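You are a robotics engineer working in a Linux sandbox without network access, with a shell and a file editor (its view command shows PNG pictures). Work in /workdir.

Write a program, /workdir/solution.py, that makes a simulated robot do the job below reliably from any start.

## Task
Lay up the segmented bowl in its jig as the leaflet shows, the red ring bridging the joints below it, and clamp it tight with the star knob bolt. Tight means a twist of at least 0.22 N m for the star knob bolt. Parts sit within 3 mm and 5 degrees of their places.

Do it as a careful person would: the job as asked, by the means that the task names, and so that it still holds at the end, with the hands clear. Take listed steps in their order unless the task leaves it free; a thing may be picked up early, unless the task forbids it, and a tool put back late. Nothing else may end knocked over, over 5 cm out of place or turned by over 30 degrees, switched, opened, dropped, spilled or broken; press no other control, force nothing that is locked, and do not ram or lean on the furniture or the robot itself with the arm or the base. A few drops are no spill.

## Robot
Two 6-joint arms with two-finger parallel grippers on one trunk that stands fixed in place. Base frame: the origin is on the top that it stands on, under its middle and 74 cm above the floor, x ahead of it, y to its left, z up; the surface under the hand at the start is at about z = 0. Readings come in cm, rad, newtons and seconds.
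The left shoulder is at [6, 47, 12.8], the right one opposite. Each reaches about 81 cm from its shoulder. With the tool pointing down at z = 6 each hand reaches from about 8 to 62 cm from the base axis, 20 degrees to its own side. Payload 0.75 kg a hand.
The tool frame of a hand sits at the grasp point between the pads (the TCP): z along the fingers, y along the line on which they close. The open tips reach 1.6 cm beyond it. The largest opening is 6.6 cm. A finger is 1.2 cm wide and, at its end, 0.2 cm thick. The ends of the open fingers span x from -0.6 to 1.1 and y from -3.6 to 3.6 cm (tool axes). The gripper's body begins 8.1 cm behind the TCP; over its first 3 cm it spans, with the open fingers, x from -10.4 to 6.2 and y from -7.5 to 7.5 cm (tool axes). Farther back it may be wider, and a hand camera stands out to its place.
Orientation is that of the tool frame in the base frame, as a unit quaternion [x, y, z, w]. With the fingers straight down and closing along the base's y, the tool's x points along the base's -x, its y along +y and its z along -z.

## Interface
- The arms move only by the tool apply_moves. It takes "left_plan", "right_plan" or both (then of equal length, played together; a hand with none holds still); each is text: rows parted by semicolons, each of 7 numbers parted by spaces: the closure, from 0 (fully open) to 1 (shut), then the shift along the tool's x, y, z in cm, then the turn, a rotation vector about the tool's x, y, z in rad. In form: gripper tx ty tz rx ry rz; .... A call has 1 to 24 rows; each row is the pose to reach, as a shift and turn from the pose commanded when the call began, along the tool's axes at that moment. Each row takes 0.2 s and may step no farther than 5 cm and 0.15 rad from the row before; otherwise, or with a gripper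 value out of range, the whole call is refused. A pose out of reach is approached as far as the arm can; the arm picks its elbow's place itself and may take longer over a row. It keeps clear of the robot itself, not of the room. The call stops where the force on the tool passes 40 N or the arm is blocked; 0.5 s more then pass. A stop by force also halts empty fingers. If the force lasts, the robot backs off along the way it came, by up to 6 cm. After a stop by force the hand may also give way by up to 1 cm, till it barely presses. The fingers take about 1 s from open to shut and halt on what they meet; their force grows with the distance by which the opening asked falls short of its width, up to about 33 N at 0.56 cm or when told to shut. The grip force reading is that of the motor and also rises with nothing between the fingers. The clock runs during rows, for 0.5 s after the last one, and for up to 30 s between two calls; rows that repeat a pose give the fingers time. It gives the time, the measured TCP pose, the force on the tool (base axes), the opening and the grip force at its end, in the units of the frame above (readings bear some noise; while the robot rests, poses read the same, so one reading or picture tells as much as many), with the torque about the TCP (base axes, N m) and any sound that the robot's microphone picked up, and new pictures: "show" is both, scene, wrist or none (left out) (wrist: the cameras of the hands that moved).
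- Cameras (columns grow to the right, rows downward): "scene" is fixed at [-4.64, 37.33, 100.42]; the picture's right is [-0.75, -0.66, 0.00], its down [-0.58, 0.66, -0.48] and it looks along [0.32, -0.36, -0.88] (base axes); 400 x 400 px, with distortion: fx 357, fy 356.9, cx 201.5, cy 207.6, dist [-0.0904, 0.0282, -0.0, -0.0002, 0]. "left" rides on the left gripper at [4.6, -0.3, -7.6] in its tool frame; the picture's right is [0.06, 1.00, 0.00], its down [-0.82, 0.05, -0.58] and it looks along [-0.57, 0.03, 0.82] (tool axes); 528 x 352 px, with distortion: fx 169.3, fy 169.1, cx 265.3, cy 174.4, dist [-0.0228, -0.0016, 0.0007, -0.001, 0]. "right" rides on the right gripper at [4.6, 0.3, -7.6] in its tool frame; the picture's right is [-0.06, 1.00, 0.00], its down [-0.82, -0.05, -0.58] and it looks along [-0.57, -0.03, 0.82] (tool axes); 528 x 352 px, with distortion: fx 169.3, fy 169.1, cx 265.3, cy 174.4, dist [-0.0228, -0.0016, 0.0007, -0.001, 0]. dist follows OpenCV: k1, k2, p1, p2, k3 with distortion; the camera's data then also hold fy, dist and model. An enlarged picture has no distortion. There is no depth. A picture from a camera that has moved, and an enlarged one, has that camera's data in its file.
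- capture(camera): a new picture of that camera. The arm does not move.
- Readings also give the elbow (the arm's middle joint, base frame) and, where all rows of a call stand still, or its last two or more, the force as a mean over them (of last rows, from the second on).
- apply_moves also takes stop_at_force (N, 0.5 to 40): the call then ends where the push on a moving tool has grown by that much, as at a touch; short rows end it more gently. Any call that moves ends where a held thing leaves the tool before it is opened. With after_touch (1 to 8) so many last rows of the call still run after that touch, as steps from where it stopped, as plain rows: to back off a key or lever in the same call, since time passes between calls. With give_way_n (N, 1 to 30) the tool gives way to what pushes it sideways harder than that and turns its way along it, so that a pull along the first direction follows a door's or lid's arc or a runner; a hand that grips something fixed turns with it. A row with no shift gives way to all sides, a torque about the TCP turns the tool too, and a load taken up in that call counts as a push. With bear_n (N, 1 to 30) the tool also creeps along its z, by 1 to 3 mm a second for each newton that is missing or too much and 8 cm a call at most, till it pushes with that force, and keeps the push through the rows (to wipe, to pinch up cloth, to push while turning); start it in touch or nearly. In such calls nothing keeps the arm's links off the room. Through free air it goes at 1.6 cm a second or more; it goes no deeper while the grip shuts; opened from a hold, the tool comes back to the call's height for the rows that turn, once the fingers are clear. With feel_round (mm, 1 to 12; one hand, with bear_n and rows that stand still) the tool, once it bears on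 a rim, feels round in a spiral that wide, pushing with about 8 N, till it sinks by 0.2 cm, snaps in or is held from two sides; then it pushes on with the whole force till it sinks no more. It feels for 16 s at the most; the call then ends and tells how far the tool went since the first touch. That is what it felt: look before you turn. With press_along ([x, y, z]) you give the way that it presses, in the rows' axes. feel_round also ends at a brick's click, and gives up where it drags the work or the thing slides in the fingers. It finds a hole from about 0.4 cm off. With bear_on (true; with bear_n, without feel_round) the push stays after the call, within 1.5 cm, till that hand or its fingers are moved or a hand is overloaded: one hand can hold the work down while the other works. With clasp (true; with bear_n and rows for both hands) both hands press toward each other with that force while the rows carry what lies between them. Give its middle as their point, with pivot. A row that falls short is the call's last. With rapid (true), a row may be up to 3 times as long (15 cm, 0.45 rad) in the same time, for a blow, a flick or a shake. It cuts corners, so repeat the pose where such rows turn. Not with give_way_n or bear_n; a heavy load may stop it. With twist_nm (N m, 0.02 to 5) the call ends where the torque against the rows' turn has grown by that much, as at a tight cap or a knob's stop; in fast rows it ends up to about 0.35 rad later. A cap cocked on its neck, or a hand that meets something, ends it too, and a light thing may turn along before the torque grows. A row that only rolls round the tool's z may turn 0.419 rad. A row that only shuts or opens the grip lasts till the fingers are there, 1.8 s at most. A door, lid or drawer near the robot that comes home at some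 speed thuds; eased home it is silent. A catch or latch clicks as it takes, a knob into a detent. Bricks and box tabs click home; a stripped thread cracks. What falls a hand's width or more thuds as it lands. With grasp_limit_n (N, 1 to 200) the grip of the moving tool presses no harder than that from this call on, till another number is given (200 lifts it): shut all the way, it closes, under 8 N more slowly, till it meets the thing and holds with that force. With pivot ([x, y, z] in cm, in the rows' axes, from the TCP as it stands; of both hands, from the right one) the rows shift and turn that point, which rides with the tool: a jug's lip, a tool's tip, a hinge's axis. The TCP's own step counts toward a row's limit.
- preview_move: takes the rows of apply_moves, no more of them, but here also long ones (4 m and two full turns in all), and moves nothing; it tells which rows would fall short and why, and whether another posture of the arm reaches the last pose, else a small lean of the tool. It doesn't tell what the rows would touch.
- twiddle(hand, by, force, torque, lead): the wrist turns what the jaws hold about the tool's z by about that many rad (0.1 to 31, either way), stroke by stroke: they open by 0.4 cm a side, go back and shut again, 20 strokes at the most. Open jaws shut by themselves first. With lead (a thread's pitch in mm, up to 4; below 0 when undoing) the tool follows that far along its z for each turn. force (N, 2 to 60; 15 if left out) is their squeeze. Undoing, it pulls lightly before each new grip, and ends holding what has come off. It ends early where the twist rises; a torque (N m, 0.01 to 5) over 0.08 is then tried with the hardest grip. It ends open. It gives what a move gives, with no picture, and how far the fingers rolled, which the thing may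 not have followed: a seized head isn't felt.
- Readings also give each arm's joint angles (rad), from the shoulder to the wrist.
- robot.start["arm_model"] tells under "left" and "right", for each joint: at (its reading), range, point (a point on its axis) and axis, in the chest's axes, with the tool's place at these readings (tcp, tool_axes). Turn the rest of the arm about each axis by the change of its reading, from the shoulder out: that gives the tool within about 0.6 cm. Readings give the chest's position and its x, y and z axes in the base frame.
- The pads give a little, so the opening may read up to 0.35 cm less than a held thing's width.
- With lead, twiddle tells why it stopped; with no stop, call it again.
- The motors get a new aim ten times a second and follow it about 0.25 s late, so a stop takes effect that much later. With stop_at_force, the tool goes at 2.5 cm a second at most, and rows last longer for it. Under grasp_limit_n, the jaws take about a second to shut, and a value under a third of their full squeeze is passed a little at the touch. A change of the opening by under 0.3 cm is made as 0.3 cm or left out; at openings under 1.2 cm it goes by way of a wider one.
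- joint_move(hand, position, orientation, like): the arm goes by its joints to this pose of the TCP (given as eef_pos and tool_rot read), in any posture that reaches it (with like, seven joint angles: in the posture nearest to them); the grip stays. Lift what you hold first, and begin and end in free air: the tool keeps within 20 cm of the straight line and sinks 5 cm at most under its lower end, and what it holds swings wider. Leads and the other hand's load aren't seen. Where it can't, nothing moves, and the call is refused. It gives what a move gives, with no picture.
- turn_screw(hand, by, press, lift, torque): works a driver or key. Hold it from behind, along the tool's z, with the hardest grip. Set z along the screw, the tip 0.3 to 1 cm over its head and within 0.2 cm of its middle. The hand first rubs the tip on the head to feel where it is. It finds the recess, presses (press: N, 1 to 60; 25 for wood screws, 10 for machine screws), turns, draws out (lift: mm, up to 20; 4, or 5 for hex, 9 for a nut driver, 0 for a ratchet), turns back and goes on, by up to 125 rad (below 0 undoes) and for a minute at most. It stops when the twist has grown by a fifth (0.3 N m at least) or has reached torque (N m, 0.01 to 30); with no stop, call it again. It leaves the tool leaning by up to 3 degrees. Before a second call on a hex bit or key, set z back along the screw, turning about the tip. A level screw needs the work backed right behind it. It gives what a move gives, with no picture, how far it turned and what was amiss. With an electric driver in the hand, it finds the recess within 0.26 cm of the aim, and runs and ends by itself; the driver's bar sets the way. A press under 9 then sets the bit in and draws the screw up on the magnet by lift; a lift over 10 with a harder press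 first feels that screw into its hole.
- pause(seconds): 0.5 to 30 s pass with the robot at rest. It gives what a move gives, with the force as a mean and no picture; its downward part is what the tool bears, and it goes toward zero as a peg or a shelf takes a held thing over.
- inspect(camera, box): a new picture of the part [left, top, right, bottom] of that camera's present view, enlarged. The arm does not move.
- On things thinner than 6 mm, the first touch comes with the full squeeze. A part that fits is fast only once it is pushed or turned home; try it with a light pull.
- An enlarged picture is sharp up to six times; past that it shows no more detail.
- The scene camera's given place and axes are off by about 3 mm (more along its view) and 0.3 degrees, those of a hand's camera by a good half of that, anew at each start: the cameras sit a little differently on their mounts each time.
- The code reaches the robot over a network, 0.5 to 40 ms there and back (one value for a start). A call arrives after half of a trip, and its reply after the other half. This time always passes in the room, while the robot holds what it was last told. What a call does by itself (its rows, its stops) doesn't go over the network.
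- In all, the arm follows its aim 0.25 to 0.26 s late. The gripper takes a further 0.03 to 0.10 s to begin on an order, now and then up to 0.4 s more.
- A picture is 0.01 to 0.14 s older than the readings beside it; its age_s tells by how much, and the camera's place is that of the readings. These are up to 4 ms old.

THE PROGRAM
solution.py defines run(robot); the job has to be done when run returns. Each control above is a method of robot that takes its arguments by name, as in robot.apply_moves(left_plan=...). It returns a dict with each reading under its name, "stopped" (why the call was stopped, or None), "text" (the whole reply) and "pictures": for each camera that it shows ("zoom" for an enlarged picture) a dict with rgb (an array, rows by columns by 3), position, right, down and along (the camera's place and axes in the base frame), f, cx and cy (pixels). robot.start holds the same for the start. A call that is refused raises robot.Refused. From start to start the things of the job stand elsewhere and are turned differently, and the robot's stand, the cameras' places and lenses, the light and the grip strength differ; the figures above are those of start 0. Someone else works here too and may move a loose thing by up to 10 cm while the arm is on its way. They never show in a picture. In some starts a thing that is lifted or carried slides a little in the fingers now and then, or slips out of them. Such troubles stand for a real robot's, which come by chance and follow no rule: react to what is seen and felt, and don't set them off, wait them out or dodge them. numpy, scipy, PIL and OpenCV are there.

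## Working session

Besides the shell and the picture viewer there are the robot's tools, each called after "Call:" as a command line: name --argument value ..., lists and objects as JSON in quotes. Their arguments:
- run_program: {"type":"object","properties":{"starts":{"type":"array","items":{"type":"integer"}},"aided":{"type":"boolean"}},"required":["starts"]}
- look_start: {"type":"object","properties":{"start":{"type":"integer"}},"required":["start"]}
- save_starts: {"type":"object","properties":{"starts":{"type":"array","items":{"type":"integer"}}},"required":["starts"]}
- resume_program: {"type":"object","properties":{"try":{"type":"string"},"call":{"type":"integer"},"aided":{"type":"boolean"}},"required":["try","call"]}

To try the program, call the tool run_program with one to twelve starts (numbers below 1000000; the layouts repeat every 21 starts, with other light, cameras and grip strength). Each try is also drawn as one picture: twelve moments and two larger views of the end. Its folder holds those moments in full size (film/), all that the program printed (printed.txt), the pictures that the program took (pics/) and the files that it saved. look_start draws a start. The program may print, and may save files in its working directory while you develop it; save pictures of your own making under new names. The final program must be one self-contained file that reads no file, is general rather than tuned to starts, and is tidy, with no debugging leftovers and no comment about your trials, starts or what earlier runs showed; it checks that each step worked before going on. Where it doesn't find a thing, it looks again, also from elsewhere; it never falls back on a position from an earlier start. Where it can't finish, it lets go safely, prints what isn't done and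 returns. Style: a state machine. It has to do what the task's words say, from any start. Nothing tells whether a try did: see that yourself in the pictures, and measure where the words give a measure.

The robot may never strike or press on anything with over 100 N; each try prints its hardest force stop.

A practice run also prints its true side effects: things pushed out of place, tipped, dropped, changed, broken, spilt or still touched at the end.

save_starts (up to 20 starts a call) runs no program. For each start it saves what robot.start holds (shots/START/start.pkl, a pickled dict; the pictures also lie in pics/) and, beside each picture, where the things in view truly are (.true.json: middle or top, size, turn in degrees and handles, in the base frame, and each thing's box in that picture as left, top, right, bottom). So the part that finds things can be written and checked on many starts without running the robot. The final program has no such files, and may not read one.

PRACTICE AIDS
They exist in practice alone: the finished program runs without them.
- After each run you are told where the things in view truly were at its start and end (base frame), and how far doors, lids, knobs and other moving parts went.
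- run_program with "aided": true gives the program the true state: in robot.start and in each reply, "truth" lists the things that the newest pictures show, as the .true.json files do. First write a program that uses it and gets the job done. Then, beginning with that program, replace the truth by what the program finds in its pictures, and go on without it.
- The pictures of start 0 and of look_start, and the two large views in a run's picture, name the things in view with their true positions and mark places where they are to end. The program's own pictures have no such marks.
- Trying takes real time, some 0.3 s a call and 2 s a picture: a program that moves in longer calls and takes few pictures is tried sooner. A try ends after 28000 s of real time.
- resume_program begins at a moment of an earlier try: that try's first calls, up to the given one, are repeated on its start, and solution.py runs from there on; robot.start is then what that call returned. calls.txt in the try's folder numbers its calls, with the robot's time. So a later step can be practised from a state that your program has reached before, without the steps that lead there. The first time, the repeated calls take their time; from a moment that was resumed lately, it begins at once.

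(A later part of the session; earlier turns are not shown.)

```bash
cd /workdir; mkdir -p dev; cat > dev/kin0.py <<'E'
import numpy as np
from scipy.spatial.transform import Rotation as Ro
J=[0,1,3,4,5,6]
def rot(v): return Ro.from_rotvec(v).as_matrix()
def pose(R,p):
    T=np.eye(4); T[:3,:3]=R; T[:3,3]=p; return T
def read(r,h): return pose(Ro.from_quat(r[h+'_tool_rot']).as_matrix(),r[h+'_eef_pos'])
def diff(A,B): return np.r_[A[:3,3]-B[:3,3],Ro.from_matrix(A[:3,:3]@B[:3,:3].T).as_rotvec()]
class Kin:
    def __init__(s,start,h):
        m=start['arm_model'][h]; c=np.array(start['chest position'])
        s.q0=np.array(m['at'])[J]; s.pt=np.array(m['point'])[J]+c; s.ax=np.array(m['axis'])[J]; s.ax/=np.linalg.norm(s.ax,axis=1)[:,None]
        s.T0=pose(Ro.from_matrix(np.array(m['tool_axes']).T).as_matrix(),np.array(m['tcp'])+c)
        s.rng=np.array(m['range'])[J]
    def fk(s,q,jac=False):
        M=np.eye(4); A=[];P=[]
        for i in range(6):
            A.append(M[:3,:3]@s.ax[i]); P.append(M[:3,:3]@s.pt[i]+M[:3,3])
            R=rot(s.ax[i]*(q[i]-s.q0[i])); M=M@pose(R,s.pt[i]-R@s.pt[i])
        T=M@s.T0
        if jac:
            A=np.array(A);P=np.array(P)
            return T,np.vstack([np.cross(A,T[:3,3]-P).T,A.T]),A,P
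        return T
    def ik(s,T,q):
        q=np.array(q,float)
        for _ in range(30):
            F,Jm,_,_=s.fk(q,True); e=diff(T,F); dq=np.linalg.solve(Jm,e); n=np.abs(dq).max()
            q+=dq*min(1,0.3/max(n,1e-9))
            if n<1e-7: break
        return q
E
cd dev; python3 -c "
from kin0 import *
import pickle
np.set_printoptions(precision=1,suppress=True,linewidth=200)
L=pickle.load(open('../runs/004_start0/log.pkl','rb'))
K=Kin(L[0][2],'right')
C=pose(np.diag([-1.,1,-1]),L[0][2]['right_eef_pos']); 
i=0
for n,k,r in L:
    if n=='apply_moves':
        d=np.array(k['right_plan'].split(';')[-1].split(),float)[1:]; C=C@pose(rot(d[3:]),d[:3])
        qr=np.array(r['right_joint angles'])[J]
        q=K.ik(read(r,'right'),qr); qc=K.ik(C,qr)
        if i==1:q1=q
        if 1<=i<38 or i>66: print((q-q1)*1000,(qc-q)*1000,(q-qr)*1000)
        i+=1
"
```

```text
[0. 0. 0. 0. 0. 0.] [  1.8  -3.   24.8  -1.4 -30.2   6.1] [ 0.3 -0.9  1.2  0.1  0.1 -1.8]
[ 0.   0.4  1.1  0.  -1.4 -0. ] [  1.8  -3.4  23.7  -1.4 -28.7   6.1] [ 0.3 -0.5  0.3  0.1 -0.3 -1.8]
[-0.3 -1.1  5.9 -0.  -4.8 -0.3] [  3.7  -4.1  22.5  -1.4 -26.8   8. ] [ 0.1 -2.   4.1  0.1 -3.7 -2. ]
[ 1.1 -1.2 13.5 -2.4 -9.1  1.5] [  4.1  -6.1  18.4   1.  -24.    7.9] [ 1.4 -2.1  2.7 -2.3 -2.  -0.3]
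[  3.   -0.3  16.8  -1.9 -10.5   3.3] [  3.8  -9.1  18.7   0.5 -24.    7.7] [-0.7 -1.2  1.  -1.8 -0.4  0.5]
[  4.9  -1.2  23.2  -1.3 -13.2   5.1] [  3.5 -10.2  15.8  -0.1 -22.8   7.5] [ 0.2 -2.1  1.4 -1.3 -3.1  0.4]
[  7.   -0.2  21.9  -2.5 -11.2   7.4] [  3.1 -13.3  20.6   1.1 -26.2   6.9] [ 0.3  0.9  0.1 -2.4  0.9 -1.3]
[  9.2   0.3  25.8  -1.4 -10.1   9.4] [  2.6 -15.9  20.2   0.  -28.7   6.5] [ 0.5  1.4 -1.  -1.4  2.  -0.3]
[ 11.6  -0.1  30.3  -1.4 -14.2  11.9] [  1.8 -17.5  19.2  -0.  -26.    5.8] [-0.   1.   0.5 -1.3 -0.1  0.1]
[ 13.6  -0.3  32.7  -0.8 -13.6  13.7] [  1.5 -19.4  20.2  -0.6 -28.    5.6] [-0.1  0.8 -1.1 -0.7  1.5 -2. ]
[ 13.7  -0.5  33.1  -0.8 -13.8  13.9] [ -0.3 -17.2  16.4  -0.6 -26.5   3.8] [ 0.1  0.6 -0.8 -0.7  1.4 -1.9]
[ 13.7  -0.6  32.8  -0.8 -13.5  13.9] [ -2.  -15.   13.2  -0.6 -25.3   2.1] [ 0.1  0.5 -1.  -0.7  1.6 -1.9]
[ 11.6  -1.1  33.4  -0.9 -13.5  11.8] [ -1.5 -12.4   9.1  -0.5 -23.9   2.6] [-0.   0.  -0.4 -0.8  1.6  0. ]
[ 11.6  -1.2  33.2  -0.9 -13.2  11.8] [ -3.2 -10.3   5.8  -0.5 -22.8   0.9] [-0.  -0.1 -0.6 -0.8  1.9  0. ]
[  8.4  -1.2  32.9   0.2 -14.5   8.3] [ -1.7  -8.1   2.6  -1.6 -20.    2.7] [-0.2 -0.1 -0.9  0.3  0.6 -1.4]
[  6.1  -1.6  32.8  -1.5 -15.2   6.4] [ -1.   -5.6  -0.9   0.1 -17.9   2.9] [-0.5 -0.5  1.  -1.4 -0.1 -0.3]
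[  5.8  -1.7  28.6  -2.  -13.6   6.1] [ -2.3  -3.4  -0.2   0.6 -18.    1.6] [ 1.1 -0.6 -0.2 -1.9  0.5  1.4]
[  4.2  -2.3  24.7  -0.2 -15.2   4.2] [ -2.4  -0.7   0.1  -1.2 -15.    1.8] [-0.4 -1.2  1.9 -0.1 -1.1 -0.5]
[  1.8  -2.3  18.8  -0.7 -12.1   1.9] [ -1.6   1.4   2.4  -0.7 -16.5   2.5] [ 0.1 -1.2  3.  -0.6 -2.   0.2]
[  1.9  -1.6  17.   -0.7 -11.    2. ] [ -3.3   2.9   0.5  -0.7 -16.2   0.8] [ 0.2 -0.5  1.2 -0.6 -0.9  0.2]
[ -0.4  -1.9  16.9  -0.7 -10.6  -0.3] [ -2.7   5.3  -3.   -0.7 -15.1   1.5] [-0.1 -0.8  2.1 -0.6 -0.4 -0.1]
[-1.7 -1.4 13.   0.4 -8.7 -3.8] [ -3.    7.   -2.7  -1.8 -15.5   3.3] [ 0.7 -0.3  2.2  0.5 -0.6 -1.5]
[-3.3  4.2  4.7  0.4 -6.2 -3.4] [ -3.    3.5   1.8  -1.8 -16.5   1.3] [ 0.  -0.7  0.9  0.5 -1.1  0.8]
[-5.7  3.7  5.3  0.4 -6.2 -5.8] [ -2.3   6.2  -2.4  -1.8 -15.    2.1] [-0.4 -1.2  3.5  0.5 -3.1 -0.6]
[-7.7  6.7  1.9  0.4 -5.8 -7.7] [ -1.9   5.4  -2.8  -1.8 -13.8   2.4] [-0.3 -1.2  3.1  0.5 -2.7 -0.5]
[-8.  12.4 -7.   0.4 -2.5 -8.1] [ -3.2   1.9   2.4  -1.8 -15.5   1.1] [-0.6 -0.5  1.2  0.4 -2.4 -0.8]
[-8.9 13.1 -8.6 -0.8 -0.1 -8.8] [ -0.7  -1.    7.7  -0.6 -19.5   3.4] [ 0.4  0.2  1.6 -0.8  0.1  0.5]
[-8.9 12.7 -7.3 -0.8 -1.  -8.7] [  0.9  -2.8  10.1  -0.6 -20.1   5. ] [ 0.5 -0.2  2.9 -0.8 -0.9  0.5]
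[-8.9 12.7 -7.3 -0.8 -1.  -8.7] [  2.5  -5.   13.9  -0.6 -21.7   6.6] [ 0.5 -0.2  2.9 -0.8 -0.9  0.5]
[-8.3 12.9 -1.4  0.1 -1.5 -8.4] [  3.6  -7.3  11.7  -1.5 -22.7   7.9] [ 1.  -0.   1.8  0.1 -0.4 -1.1]
[-5.6 12.9  0.9 -1.1 -2.2 -5.4] [  2.5  -9.5  13.   -0.3 -23.5   6.5] [-0.2  0.   2.1 -1.  -1.1 -0.1]
[-5.4 12.8  1.5 -1.1 -2.7 -5.2] [  4.  -11.5  16.1  -0.3 -24.5   8. ] [-0.1 -0.1  0.7 -1.  -1.6  0. ]
[-3.3 14.   0.9 -0.6 -0.4 -3.2] [  3.5 -14.9  20.3  -0.8 -28.2   7.7] [ 0.   1.1 -1.  -0.5  0.7  1. ]
[-1.4 14.1  4.2 -0.1 -1.1 -1.4] [  3.2 -17.1  20.6  -1.3 -29.1   7.5] [ 0.9  1.1 -3.6  0.   4.1 -1.2]
[-0.2 14.   4.7 -0.  -1.5 -0.3] [  3.2 -14.   15.   -1.4 -26.6   7.5] [ 0.1  1.1 -3.1  0.   3.6 -2. ]
[ 0.1 13.2  7.  -0.  -3.   0.1] [  4.  -10.3   7.7  -1.4 -23.    8.3] [ 0.5  0.3 -0.8  0.1  2.1 -1.6]
[ 0.9 11.3  9.9 -0.5 -6.8  0.9] [  4.4  -5.2  -0.5  -0.9 -17.1   8.6] [-0.8 -1.6  2.1 -0.4 -1.7 -0.8]
[ -1.6  -4.2  24.1   0.9 -14.3  -1.8] [  3.4   1.9   2.8  -2.3 -18.7   7.9] [ 0.8 -2.1  1.3  1.  -0.2 -1.6]
[ -1.9  -3.8  23.1   0.9 -13.8  -2.1] [  3.7   2.4   5.8  -2.3 -22.1   8.2] [ 0.4 -1.7  1.3  1.  -1.6 -1.9]
[ -1.8  -4.8  25.1   0.5 -17.5  -2. ] [  3.6   4.2   5.9  -1.9 -21.2   8. ] [ 0.5 -2.7  3.3  0.5 -3.4 -1.7]
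[ -1.1  -3.5  22.9   0.5 -16.6  -1.2] [  2.9   3.7  10.1  -1.9 -24.9   7.3] [ 1.3 -1.4  1.1  0.5  0.5 -1. ]
[ -1.   -3.1  22.6   0.  -19.5  -1. ] [  2.8   4.2  12.4  -1.4 -24.9   7. ] [-0.6 -1.   0.8  0.1  1.6 -0.7]
[ -1.   -2.8  23.4   0.  -20.6  -1. ] [  2.8   4.7  13.5  -1.4 -26.6   7. ] [-0.6 -0.7  0.6  0.1  0.5 -0.8]
[ -1.   -0.4  21.8   0.  -21.4  -1. ] [  2.8   3.2  17.2  -1.4 -28.7   7.1] [-0.6  0.7 -1.   0.1  0.8 -0.8]
[ -1.3  -0.8  24.5   1.2 -25.3  -1.6] [  3.2   4.4  16.4  -2.6 -27.6   7.7] [-1.   0.3 -0.3  1.3  0.8 -1.4]
[ -1.2  -0.9  25.3   1.2 -26.   -1.5] [  3.    3.6  13.7  -2.6 -24.    7.5] [-0.8  0.2  0.5  1.3  0.1 -1.2]
[ -1.   -0.9  26.1   1.2 -26.8  -1.3] [  2.8   2.8  10.9  -2.6 -20.5   7.4] [-0.7  0.2  1.2  1.3  1.4 -1.1]
[ -0.7   0.1  24.8   0.  -24.8  -0.7] [  2.5   1.   10.2  -1.4 -19.6   6.8] [-0.3  1.2 -0.1  0.1  1.3 -0.5]
[ -0.9   0.2  25.5   0.  -25.7  -1. ] [  2.8   0.    7.5  -1.4 -15.9   7. ] [-0.6  1.3  0.7  0.1  0.4 -0.7]
[ -1.4  -0.5  26.7   1.7 -25.   -1.8] [  3.3  -0.1   4.3  -3.1 -13.7   7.9] [-1.1  0.6  1.9  1.7 -0.9 -1.6]
[ -0.2   0.2  25.6  -0.7 -21.4  -0.1] [  2.   -1.6   3.3  -0.7 -14.5   6.2] [ 0.1  1.3  0.8 -0.6 -0.2  0.1]
[ -0.8   0.   25.9   0.9 -20.3  -1. ] [  2.6  -2.2   1.   -2.3 -12.7   7.1] [-0.4  1.1  1.1  0.  -1.2 -0.8]
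[ -0.3   1.3  22.    0.2 -13.3  -0.4] [  2.2  -4.3   2.8  -1.6 -16.8   6.5] [-0.   0.4 -0.8 -0.7  0.8 -0.2]
[ -0.5  -0.4  22.5   0.2 -12.1  -0.6] [  2.3  -3.4   0.3  -1.6 -15.2   6.7] [-0.2 -1.3  0.7 -0.7  0.  -0.4]
[-0.7 -0.2 21.9  0.7 -8.9 -0.9] [  2.5  -4.4  -1.3  -2.1 -15.5   6.9] [-0.3 -1.1  0.1 -0.2 -0.8 -0.6]
[-0.9  1.1 14.2  0.7 -2.6 -1.1] [  2.7  -6.4   4.3  -2.1 -19.    7.1] [-0.6  0.2 -1.6 -0.3  2.6 -0.8]
[-0.9  1.  13.9  1.1  0.8 -1.1] [  2.7  -7.1   2.5  -2.5 -19.4   7.2] [-0.6  0.1 -1.   0.2  1.9 -0.9]
[-0.9  0.9 13.6  1.1  1.1 -1.1] [  2.7  -7.7   0.6  -2.5 -16.8   7.2] [-0.6 -0.  -1.2  0.2  1.2 -0.9]
[-0.9  1.2  8.6  1.1  5.7 -1.1] [  2.7  -8.8   3.5  -2.5 -18.6   7.2] [-0.6  0.3 -0.2  0.2  1.8 -0.9]
[-0.9  0.8  5.   1.1  9.8 -1.1] [  2.8  -9.1   5.   -2.5 -19.8   7.2] [-0.6 -0.1 -0.8  0.2  0.9 -0.9]
[-0.4  0.4  0.6  1.1 14.6 -0.6] [  2.3  -9.4   7.2  -2.5 -21.7   6.7] [-0.1 -0.5 -0.2  0.2  2.8 -0.4]
[-0.4  0.3  0.4  1.1 14.9 -0.6] [  2.3  -8.6   9.6  -2.5 -24.9   6.7] [-0.1 -0.6 -0.5  0.2  3.  -0.4]
[ 0.2 -0.6  1.8 -0.5 13.2  0.3] [  1.6  -7.   10.3  -0.9 -26.1   5.7] [ 0.6 -1.5  1.  -1.4  1.3  0.6]
[ 0.3 -0.3  1.1 -0.5 13.7  0.4] [  1.5  -6.5  13.2  -0.9 -29.5   5.6] [ 0.7 -1.3  0.3 -1.4  1.8  0.7]
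[-0.1 -0.1  1.2  0.2  8.8 -0.1] [  1.9  -6.   15.2  -1.6 -27.5   6.2] [ 0.2 -1.   0.4 -0.7 -0.   0.1]
[-0.1 -0.5  2.3 -0.2  5.4 -0. ] [  1.9  -4.8  16.2  -1.2 -27.    6.1] [ 0.3 -1.4  1.5 -1.2 -0.5  0.2]
[-0.7  0.6  1.7  0.9  3.3 -0.9] [  2.5  -5.2  18.9  -2.3 -27.7   7. ] [-0.4 -0.3 -0.1  0.  -0.6 -0.6]
[ 0.1 -0.5  9.4  0.9 -3.3 -0.1] [  1.7  -3.3  13.3  -2.3 -24.    6.2] [ 0.4  0.6  0.6  0.  -0.2  0.1]
[-0.7 -0.8 14.4  0.9 -8.  -0.9] [  2.5  -2.2  10.4  -2.3 -22.2   6.9] [-0.3  0.3  1.6  0.  -0.8 -0.6]
```

```bash
cd /workdir; cat > dev/lib0.py <<'E'
import numpy as np, cv2, pickle, time
from scipy.spatial.transform import Rotation as Ro
LOG=[]
def down(x,y,z,yaw,tilt=0):
    return pose(rot([0,0,np.radians(yaw)])@np.diag([-1.,1,-1])@rot([0,np.radians(tilt),0]),[x,y,z])
class Rob:
    def __init__(s,robot):
        s.r=robot; s.last=robot.start; LOG.append(('start',{},robot.start))
        s.k={h:Kin(robot.start,h) for h in('left','right')}
        s.cmd={h:read(robot.start,h) for h in('left','right')}
        s.g={'left':0,'right':0}
    def call(s,name,**kw):
        t=time.time(); r=getattr(s.r,name)(**kw); r=dict(r); r.pop('truth',None); r['wall']=time.time()-t; r['cmd']={h:c.copy() for h,c in s.cmd.items()}
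        LOG.append((name,kw,r))
        if 'time' in r and 'left_eef_pos' in r: s.last=r
        if r.get('stopped'): print('STOPPED',name,r['stopped'])
        return r
    def q(s,h): return np.array(s.last[h+'_joint angles'])[J]
    def go(s,h,T,show='none',step=3.5,**kw):
        K=s.k[h]; q0=K.ik(s.cmd[h],s.q(h)); C=s.cmd[h]
        # yaw unwrapped through the wrist roll
        d=diff(T,C); yaw0=np.arctan2(C[1,1],C[0,1]); yaw1=np.arctan2(T[1,1],T[0,1]); dy=(yaw1-yaw0+np.pi)%(2*np.pi)-np.pi
        sy=47 if h=='left' else -47
        dw=np.arctan2(T[1,3]-sy,T[0,3]-6)-np.arctan2(C[1,3]-sy,C[0,3]-6)
        q7=q0[5]+(dy-dw)*K.ax[5][2]
        if abs(q7)>np.pi: dy-=np.sign(dy)*2*np.pi
        rest=Ro.from_matrix((rot([0,0,dy])@C[:3,:3]).T@T[:3,:3]).as_rotvec()
        n=int(max(1,np.ceil(np.linalg.norm(d[:3])/step),np.ceil((abs(dy)+np.linalg.norm(rest))/0.14)))
        P=[pose(rot([0,0,dy*t])@C[:3,:3]@rot(rest*t),C[:3,3]+d[:3]*t) for t in np.arange(1,n+1)/n]+[T]
        for i in range(0,len(P),20):
            Ci=np.linalg.inv(s.cmd[h]); rows=[]
            for X in P[i:i+20]:
                D=Ci@X; rows.append(f'{s.g[h]:.3f} '+' '.join(f'{v:.5f}' for v in np.r_[D[:3,3],Ro.from_matrix(D[:3,:3]).as_rotvec()]))
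            s.cmd[h]=X
            r=s.call('apply_moves',**{h+'_plan':';'.join(rows)},show=show if i+20>=len(P) else 'none',**kw)
        return r
    def save(s): pickle.dump(LOG,open('log.pkl','wb'))
E
cat > dev/e2.py <<'E'
def run(robot):
    R=Rob(robot)
    try:
        R.go('left',down(30,50,25,0))
        for x,y,z,yaw in [(34,-7,20,0),(34,-7,12,0),(30,-14,9,45),(28,-12,9,100),(25,-7,9,170),(30,-7,12,215),(30,-2,9,-45),(33,-7,9,-100),(22,-7,9,0),(36,-7,9,0),(30,-7,28,0),
                      (40,-26,12,0),(40,-26,12,90),(40,-44,14,0),(40,-44,14,-90),(28,-42,12,-80),(25,-30,12,60),(18,-18,12,30),(16,2,12,40),(44,-40,25,-30)]:
            r=R.go('right',down(x,y,z,yaw),show='wrist'); print(x,y,z,yaw,r['right_eef_pos'],r['right_joint angles'],round(r['wall'],1))
        r=R.call('joint_move',hand='right',position=[25,-60,30],orientation=[0,1,0,0]); R.cmd['right']=down(25,-60,30,0); print(r['right_eef_pos'],r['right_tool_rot'],r['time'],r['wall'])
        for b in [[0,150,200,350],[130,70,330,270],[170,160,250,240]]:
            r=R.call('inspect',camera='scene',box=b); print(r['wall'])
        for x,y,z,yaw in [(44,36,14,0),(44,36,14,-90),(32,24,12,0),(32,24,12,-60),(32,24,12,80),(20,28,12,-40),(30,8,12,0),(30,2,12,-90),(30,2,12,90),(44,14,14,-120),(20,5,12,-120),(34,15,26,0)]:
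            r=R.go('left',down(x,y,z,yaw),show='wrist'); print(x,y,z,yaw,r['left_eef_pos'],r['left_joint angles'],round(r['wall'],1))
        R.call('inspect',camera='scene',box=[90,160,190,260])
        R.go('left',down(34,15,26,90))
        R.call('inspect',camera='scene',box=[90,160,190,260])
    finally: R.save()
E
cat dev/kin0.py dev/lib0.py dev/e2.py > solution.py
```

```text
(no output)
```

Call:
run_program --starts '[0]'

```text
start 0: the program ran to its end; ended at 102 s after 43 calls; force stops 0; side effects: none; picture: runs/005_start0/film.png
truly, at the start (base frame, cm): dark segment middle [31.3, 27.0, 1.0], turned -41.0 degrees; pale segment middle [25.9, -26.8, 1.0], turned 139.0 degrees; dark segment middle [45.7, -10.3, 1.0], turned 79.0 degrees; pale segment middle [47.3, 13.2, 1.0], turned -161.0 degrees; dark segment middle [45.8, 0.8, 1.0], turned 140.0 degrees; pale segment middle [26.6, 7.9, 1.0], turned 134.0 degrees; dark segment middle [42.4, -39.3, 1.0], turned 21.0 degrees; pale segment middle [52.6, -52.4, 1.0], turned 4.0 degrees; red segment middle [32.3, -36.7, 1.0], turned -69.0 degrees; red segment middle [16.7, 30.6, 1.0], turned -63.0 degrees; red segment middle [12.1, 5.8, 1.0], turned 58.0 degrees; red segment middle [54.1, 22.4, 1.0], turned -31.0 degrees; red segment middle [17.3, -21.7, 1.0], turned -19.0 degrees; red segment middle [30.9, -55.7, 1.0], turned 118.0 degrees; red segment middle [28.8, 17.5, 1.0], turned -36.0 degrees; bowl foot middle [46.3, 36.4, 1.4], turned -90.0 degrees
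truly, at the end (base frame, cm): dark segment middle [31.3, 27.0, 1.0], turned -41.0 degrees; pale segment middle [25.9, -26.8, 1.0], turned 139.0 degrees; dark segment middle [45.7, -10.3, 1.0], turned 79.0 degrees; pale segment middle [47.3, 13.2, 1.0], turned -161.0 degrees; dark segment middle [45.8, 0.8, 1.0], turned 140.0 degrees; pale segment middle [26.6, 7.9, 1.0], turned 134.0 degrees; dark segment middle [42.4, -39.3, 1.0], turned 21.0 degrees; pale segment middle [52.6, -52.4, 1.0], turned 4.0 degrees; red segment middle [32.3, -36.7, 1.0], turned -69.0 degrees; red segment middle [16.7, 30.6, 1.0], turned -63.0 degrees; red segment middle [12.1, 5.8, 1.0], turned 58.0 degrees; red segment middle [50.8, -36.6, 1.0], turned 3.0 degrees; red segment middle [54.1, 22.4, 1.0], turned -31.0 degrees; red segment middle [17.3, -21.7, 1.0], turned -19.0 degrees; red segment middle [30.9, -55.7, 1.0], turned 118.0 degrees; red segment middle [28.8, 17.5, 1.0], turned -36.0 degrees
, 0.0, 1.56, -0.003, 1.232, -1.834] 3.6
30 -7 12 215 [29.86, -7.03, 12.22] [1.035, 0.396, 0.0, 1.375, -0.005, 1.365, -2.714] 2.6
30 -2 9 -45 [30.07, -2.15, 9.19] [1.08, 0.572, 0.0, 1.185, -0.005, 1.375, 1.869] 3.6
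33 -7 9 -100 [32.93, -6.94, 8.32] [0.979, 0.504, 0.0, 1.333, -0.002, 1.323, 2.724] 2.9
22 -7 9 0 [22.12, -6.98, 8.46] [1.19, 0.33, 0.0, 1.611, -0.005, 1.21, 1.199] 3.7
36 -7 9 0 [36.05, -7.03, 9.42] [0.927, 0.536, 0.0, 1.241, 0.0, 1.354, 0.935] 2.4
30 -7 28 0 [29.97, -7.14, 27.85] [1.03, 0.456, 0.0, 0.752, 0.0, 1.937, 1.028] 2.4
40 -26 12 0 [39.75, -25.74, 11.87] [0.559, 0.188, 0.0, 1.698, 0.009, 1.26, 0.557] 2.9
40 -26 12 90 [39.99, -25.92, 11.85] [0.552, 0.188, 0.0, 1.698, 0.009, 1.253, -1.021] 3.7
40 -44 14 0 [39.97, -43.99, 13.33] [0.079, -0.009, 0.0, 1.902, 0.016, 1.251, 0.068] 3.4
40 -44 14 -90 [39.71, -43.91, 13.42] [0.08, -0.009, 0.0, 1.901, 0.019, 1.265, 1.644] 3.7
28 -42 12 -80 [27.94, -41.82, 11.9] [0.216, -0.37, 0.0, 2.32, 0.019, 1.196, 1.607] 2.0
25 -30 12 60 [24.79, -30.28, 11.88] [0.724, -0.283, 0.0, 2.244, 0.005, 1.176, -0.321] 4.4
18 -18 12 30 [18.15, -18.09, 12.19] [1.176, -0.087, 0.0, 2.035, -0.003, 1.187, 0.654] 2.3
16 2 12 40 [16.47, -3.27, 12.35] [1.339, 0.339, 0.0, 1.461, -0.007, 1.335, 0.689] 2.1
44 -40 25 -30 [42.58, -46.25, 24.58] [0.01, 0.024, 0.0, 1.484, 0.019, 1.635, 0.579] 3.9
[25.35, -60.14, 29.63] [0.001, 1.0, 0.003, -0.003] 56.1 1.9340357780456543
0.8148448467254639
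0.5335440635681152
0.5238399505615234
44 36 14 0 [43.76, 36.22, 13.85] [0.274, 0.152, 0.0, 1.681, 0.009, 1.318, 0.269] 2.8
44 36 14 -90 [43.89, 36.04, 14.0] [0.278, 0.155, 0.0, 1.67, 0.007, 1.321, -1.293] 3.5
32 24 12 0 [32.12, 23.89, 11.7] [0.726, 0.04, 0.0, 1.901, -0.002, 1.213, 0.721] 3.8
32 24 12 -60 [32.06, 23.92, 11.72] [0.726, 0.038, 0.0, 1.902, -0.002, 1.213, -0.319] 3.0
32 24 12 80 [32.01, 23.97, 11.74] [0.724, 0.035, 0.0, 1.906, 0.002, 1.211, 2.11] 5.2
20 28 12 -40 [20.29, 27.96, 11.99] [0.93, -0.328, 0.0, 2.281, -0.003, 1.19, 0.237] 4.3
30 8 12 0 [29.96, 8.2, 12.07] [1.019, 0.368, 0.0, 1.426, -0.005, 1.349, 1.018] 3.2
30 2 12 -90 [30.16, 2.1, 12.1] [1.08, 0.567, 0.0, 1.098, -0.009, 1.478, -0.483] 3.8
30 2 12 90 [30.13, 2.08, 12.06] [1.08, 0.569, 0.0, 1.098, -0.007, 1.478, 2.653] 2.3
44 14 14 -120 [43.91, 13.94, 13.82] [0.719, 0.538, 0.0, 1.091, -0.003, 1.518, -1.375] 2.9
20 5 12 -120 [20.12, 5.05, 11.33] [1.25, 0.346, 0.0, 1.487, -0.007, 1.333, -0.848] 3.3
34 15 26 0 [33.82, 15.03, 26.04] [0.857, 0.239, 0.0, 1.148, -0.005, 1.754, 0.846] 4.3
```

```bash
cd /workdir; python3 -c "
import pickle,cv2,numpy as np
L=pickle.load(open('runs/005_start0/log.pkl','rb'))
ims=[];z=[]
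for i,(n,k,r) in enumerate(L):
    ex=[l for l in r['text'].split('\n') if not l.startswith(('time','left_','right_','chest'))]
    if ex: print(i,n,ex,[k for k in r if not k.startswith(('left_','right_'))])
    for c,p in r.get('pictures',{}).items():
        if i and c!='zoom': ims.append(p['rgb']); print(i,c,end='; ')
        if c=='zoom': z.append(p['rgb'])
ims=[ims[i] for i in (1,2,4,6,11,13,14,19,20)]
cv2.imwrite('v/a.png',np.vstack([np.hstack(ims[r*3:r*3+3]) for r in range(3)])[:,:,::-1])
cv2.imwrite('v/b.png',np.hstack([z[1],z[2],z[3],z[4]])[:,:,::-1])
"
```

```text
1 apply_moves ["left joints allow a turn about the tool's z of: [2.793, -3.142]"] ['stopped', 'text', 'time', "left joints allow a turn about the tool's z of", 'chest position', 'chest axes', 'pictures', 'wall', 'cmd']
2 apply_moves ["right joints allow a turn about the tool's z of: [2.094, -4.014]"] ['stopped', 'text', 'time', "right joints allow a turn about the tool's z of", 'chest position', 'chest axes', 'pictures', 'wall', 'cmd']
2 right; 3 apply_moves ["right joints allow a turn about the tool's z of: [2.094, -4.014]"] ['stopped', 'text', 'time', "right joints allow a turn about the tool's z of", 'chest position', 'chest axes', 'pictures', 'wall', 'cmd']
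3 right; 4 apply_moves ["right joints allow a turn about the tool's z of: [2.793, -3.142]"] ['stopped', 'text', 'time', "right joints allow a turn about the tool's z of", 'chest position', 'chest axes', 'pictures', 'wall', 'cmd']
4 right; 5 apply_moves ["right joints allow a turn about the tool's z of: [3.665, -2.269]"] ['stopped', 'text', 'time', "right joints allow a turn about the tool's z of", 'chest position', 'chest axes', 'pictures', 'wall', 'cmd']
5 right; 6 apply_moves ["right joints allow a turn about the tool's z of: [4.887, -1.222]"] ['stopped', 'text', 'time', "right joints allow a turn about the tool's z of", 'chest position', 'chest axes', 'pictures', 'wall', 'cmd']
6 right; 7 apply_moves ["right joints allow a turn about the tool's z of: [5.76, -0.349]"] ['stopped', 'text', 'time', "right joints allow a turn about the tool's z of", 'chest position', 'chest axes', 'pictures', 'wall', 'cmd']
7 right; 8 apply_moves ["right joints allow a turn about the tool's z of: [2.967, -2.967]"] ['stopped', 'text', 'time', "right joints allow a turn about the tool's z of", 'chest position', 'chest axes', 'pictures', 'wall', 'cmd']
9 apply_moves ["right joints allow a turn about the tool's z of: [1.047, -4.887]"] ['stopped', 'text', 'time', "right joints allow a turn about the tool's z of", 'chest position', 'chest axes', 'pictures', 'wall', 'cmd']
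9 right; 10 apply_moves ["right joints allow a turn about the tool's z of: [0.349, -5.76]"] ['stopped', 'text', 'time', "right joints allow a turn about the tool's z of", 'chest position', 'chest axes', 'pictures', 'wall', 'cmd']
10 right; 11 apply_moves ["right joints allow a turn about the tool's z of: [1.745, -4.189]"] ['stopped', 'text', 'time', "right joints allow a turn about the tool's z of", 'chest position', 'chest axes', 'pictures', 'wall', 'cmd']
11 right; 12 apply_moves ["right joints allow a turn about the tool's z of: [2.094, -3.84]"] ['stopped', 'text', 'time', "right joints allow a turn about the tool's z of", 'chest position', 'chest axes', 'pictures', 'wall', 'cmd']
12 right; 13 apply_moves ["right joints allow a turn about the tool's z of: [1.92, -4.014]"] ['stopped', 'text', 'time', "right joints allow a turn about the tool's z of", 'chest position', 'chest axes', 'pictures', 'wall', 'cmd']
13 right; 14 apply_moves ["right joints allow a turn about the tool's z of: [2.443, -3.491]"] ['stopped', 'text', 'time', "right joints allow a turn about the tool's z of", 'chest position', 'chest axes', 'pictures', 'wall', 'cmd']
14 right; 15 apply_moves ["right joints allow a turn about the tool's z of: [4.014, -1.92]"] ['stopped', 'text', 'time', "right joints allow a turn about the tool's z of", 'chest position', 'chest axes', 'pictures', 'wall', 'cmd']
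15 right; 16 apply_moves ["right joints allow a turn about the tool's z of: [2.967, -3.142]"] ['stopped', 'text', 'time', "right joints allow a turn about the tool's z of", 'chest position', 'chest axes', 'pictures', 'wall', 'cmd']
16 right; 17 apply_moves ["right joints allow a turn about the tool's z of: [1.396, -4.712]"] ['stopped', 'text', 'time', "right joints allow a turn about the tool's z of", 'chest position', 'chest axes', 'pictures', 'wall', 'cmd']
17 right; 18 apply_moves ["right joints allow a turn about the tool's z of: [1.396, -4.538]"] ['stopped', 'text', 'time', "right joints allow a turn about the tool's z of", 'chest position', 'chest axes', 'pictures', 'wall', 'cmd']
18 right; 19 apply_moves ["right joints allow a turn about the tool's z of: [3.316, -2.618]"] ['stopped', 'text', 'time', "right joints allow a turn about the tool's z of", 'chest position', 'chest axes', 'pictures', 'wall', 'cmd']
19 right; 20 apply_moves ["right joints allow a turn about the tool's z of: [2.269, -3.665]"] ['stopped', 'text', 'time', "right joints allow a turn about the tool's z of", 'chest position', 'chest axes', 'pictures', 'wall', 'cmd']
20 right; 21 apply_moves ["right hand out of reach, approached as far as the arm can: row 5 (row 5: the arm would meet the robot's body; short by 1.7 cm and 0.017 rad)", "right joints allow a turn about the tool's z of: [2.269, 0.0]"] ['stopped', 'text', 'time', 'right hand out of reach, approached as far as the arm can', "right joints allow a turn about the tool's z of", 'chest position', 'chest axes', 'pictures', 'wall', 'cmd']
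21 right; 22 apply_moves ["right joints allow a turn about the tool's z of: [2.443, -3.491]"] ['stopped', 'text', 'time', "right joints allow a turn about the tool's z of", 'chest position', 'chest axes', 'pictures', 'wall', 'cmd']
22 right; 24 inspect ['1.92 times; it has an f, cx and cy of its own'] ['stopped', 'text', '1.92 times; it has an f, cx and cy of its own', 'pictures', 'wall', 'cmd']
25 inspect ['1.96 times; it has an f, cx and cy of its own'] ['stopped', 'text', '1.96 times; it has an f, cx and cy of its own', 'pictures', 'wall', 'cmd']
26 inspect ['4.98 times; it has an f, cx and cy of its own'] ['stopped', 'text', '4.98 times; it has an f, cx and cy of its own', 'pictures', 'wall', 'cmd']
27 apply_moves ["left joints allow a turn about the tool's z of: [3.316, -2.793]"] ['stopped', 'text', 'time', "left joints allow a turn about the tool's z of", 'chest position', 'chest axes', 'pictures', 'wall', 'cmd']
27 left; 28 apply_moves ["left joints allow a turn about the tool's z of: [1.745, -4.363]"] ['stopped', 'text', 'time', "left joints allow a turn about the tool's z of", 'chest position', 'chest axes', 'pictures', 'wall', 'cmd']
28 left; 29 apply_moves ["left joints allow a turn about the tool's z of: [3.665, -2.269]"] ['stopped', 'text', 'time', "left joints allow a turn about the tool's z of", 'chest position', 'chest axes', 'pictures', 'wall', 'cmd']
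29 left; 30 apply_moves ["left joints allow a turn about the tool's z of: [2.618, -3.316]"] ['stopped', 'text', 'time', "left joints allow a turn about the tool's z of", 'chest position', 'chest axes', 'pictures', 'wall', 'cmd']
30 left; 31 apply_moves ["left joints allow a turn about the tool's z of: [5.061, -0.873]"] ['stopped', 'text', 'time', "left joints allow a turn about the tool's z of", 'chest position', 'chest axes', 'pictures', 'wall', 'cmd']
31 left; 32 apply_moves ["left joints allow a turn about the tool's z of: [3.142, -2.793]"] ['stopped', 'text', 'time', "left joints allow a turn about the tool's z of", 'chest position', 'chest axes', 'pictures', 'wall', 'cmd']
32 left; 33 apply_moves ["left joints allow a turn about the tool's z of: [4.014, -1.92]"] ['stopped', 'text', 'time', "left joints allow a turn about the tool's z of", 'chest position', 'chest axes', 'pictures', 'wall', 'cmd']
33 left; 34 apply_moves ["left joints allow a turn about the tool's z of: [2.443, -3.491]"] ['stopped', 'text', 'time', "left joints allow a turn about the tool's z of", 'chest position', 'chest axes', 'pictures', 'wall', 'cmd']
34 left; 35 apply_moves ["left joints allow a turn about the tool's z of: [5.236, -0.698]"] ['stopped', 'text', 'time', "left joints allow a turn about the tool's z of", 'chest position', 'chest axes', 'pictures', 'wall', 'cmd']
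36 apply_moves ["left joints allow a turn about the tool's z of: [5.585, -0.349]"] ['stopped', 'text', 'time', "left joints allow a turn about the tool's z of", 'chest position', 'chest axes', 'pictures', 'wall', 'cmd']
36 left; 37 apply_moves ["left joints allow a turn about the tool's z of: [2.618, -3.316]"] ['stopped', 'text', 'time', "left joints allow a turn about the tool's z of", 'chest position', 'chest axes', 'pictures', 'wall', 'cmd']
38 apply_moves ["left joints allow a turn about the tool's z of: [1.571, -4.363]"] ['stopped', 'text', 'time', "left joints allow a turn about the tool's z of", 'chest position', 'chest axes', 'pictures', 'wall', 'cmd']
38 left; 39 apply_moves ["left joints allow a turn about the tool's z of: [2.094, -3.84]"] ['stopped', 'text', 'time', "left joints allow a turn about the tool's z of", 'chest position', 'chest axes', 'pictures', 'wall', 'cmd']
39 left; 40 apply_moves ["left joints allow a turn about the tool's z of: [3.84, -2.094]"] ['stopped', 'text', 'time', "left joints allow a turn about the tool's z of", 'chest position', 'chest axes', 'pictures', 'wall', 'cmd']
40 left; 41 inspect ['3.95 times; it has an f, cx and cy of its own'] ['stopped', 'text', '3.95 times; it has an f, cx and cy of its own', 'pictures', 'wall', 'cmd']
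42 apply_moves ["left joints allow a turn about the tool's z of: [5.411, -0.524]"] ['stopped', 'text', 'time', "left joints allow a turn about the tool's z of", 'chest position', 'chest axes', 'pictures', 'wall', 'cmd']
43 inspect ['3.95 times; it has an f, cx and cy of its own'] ['stopped', 'text', '3.95 times; it has an f, cx and cy of its own', 'pictures', 'wall', 'cmd']
```

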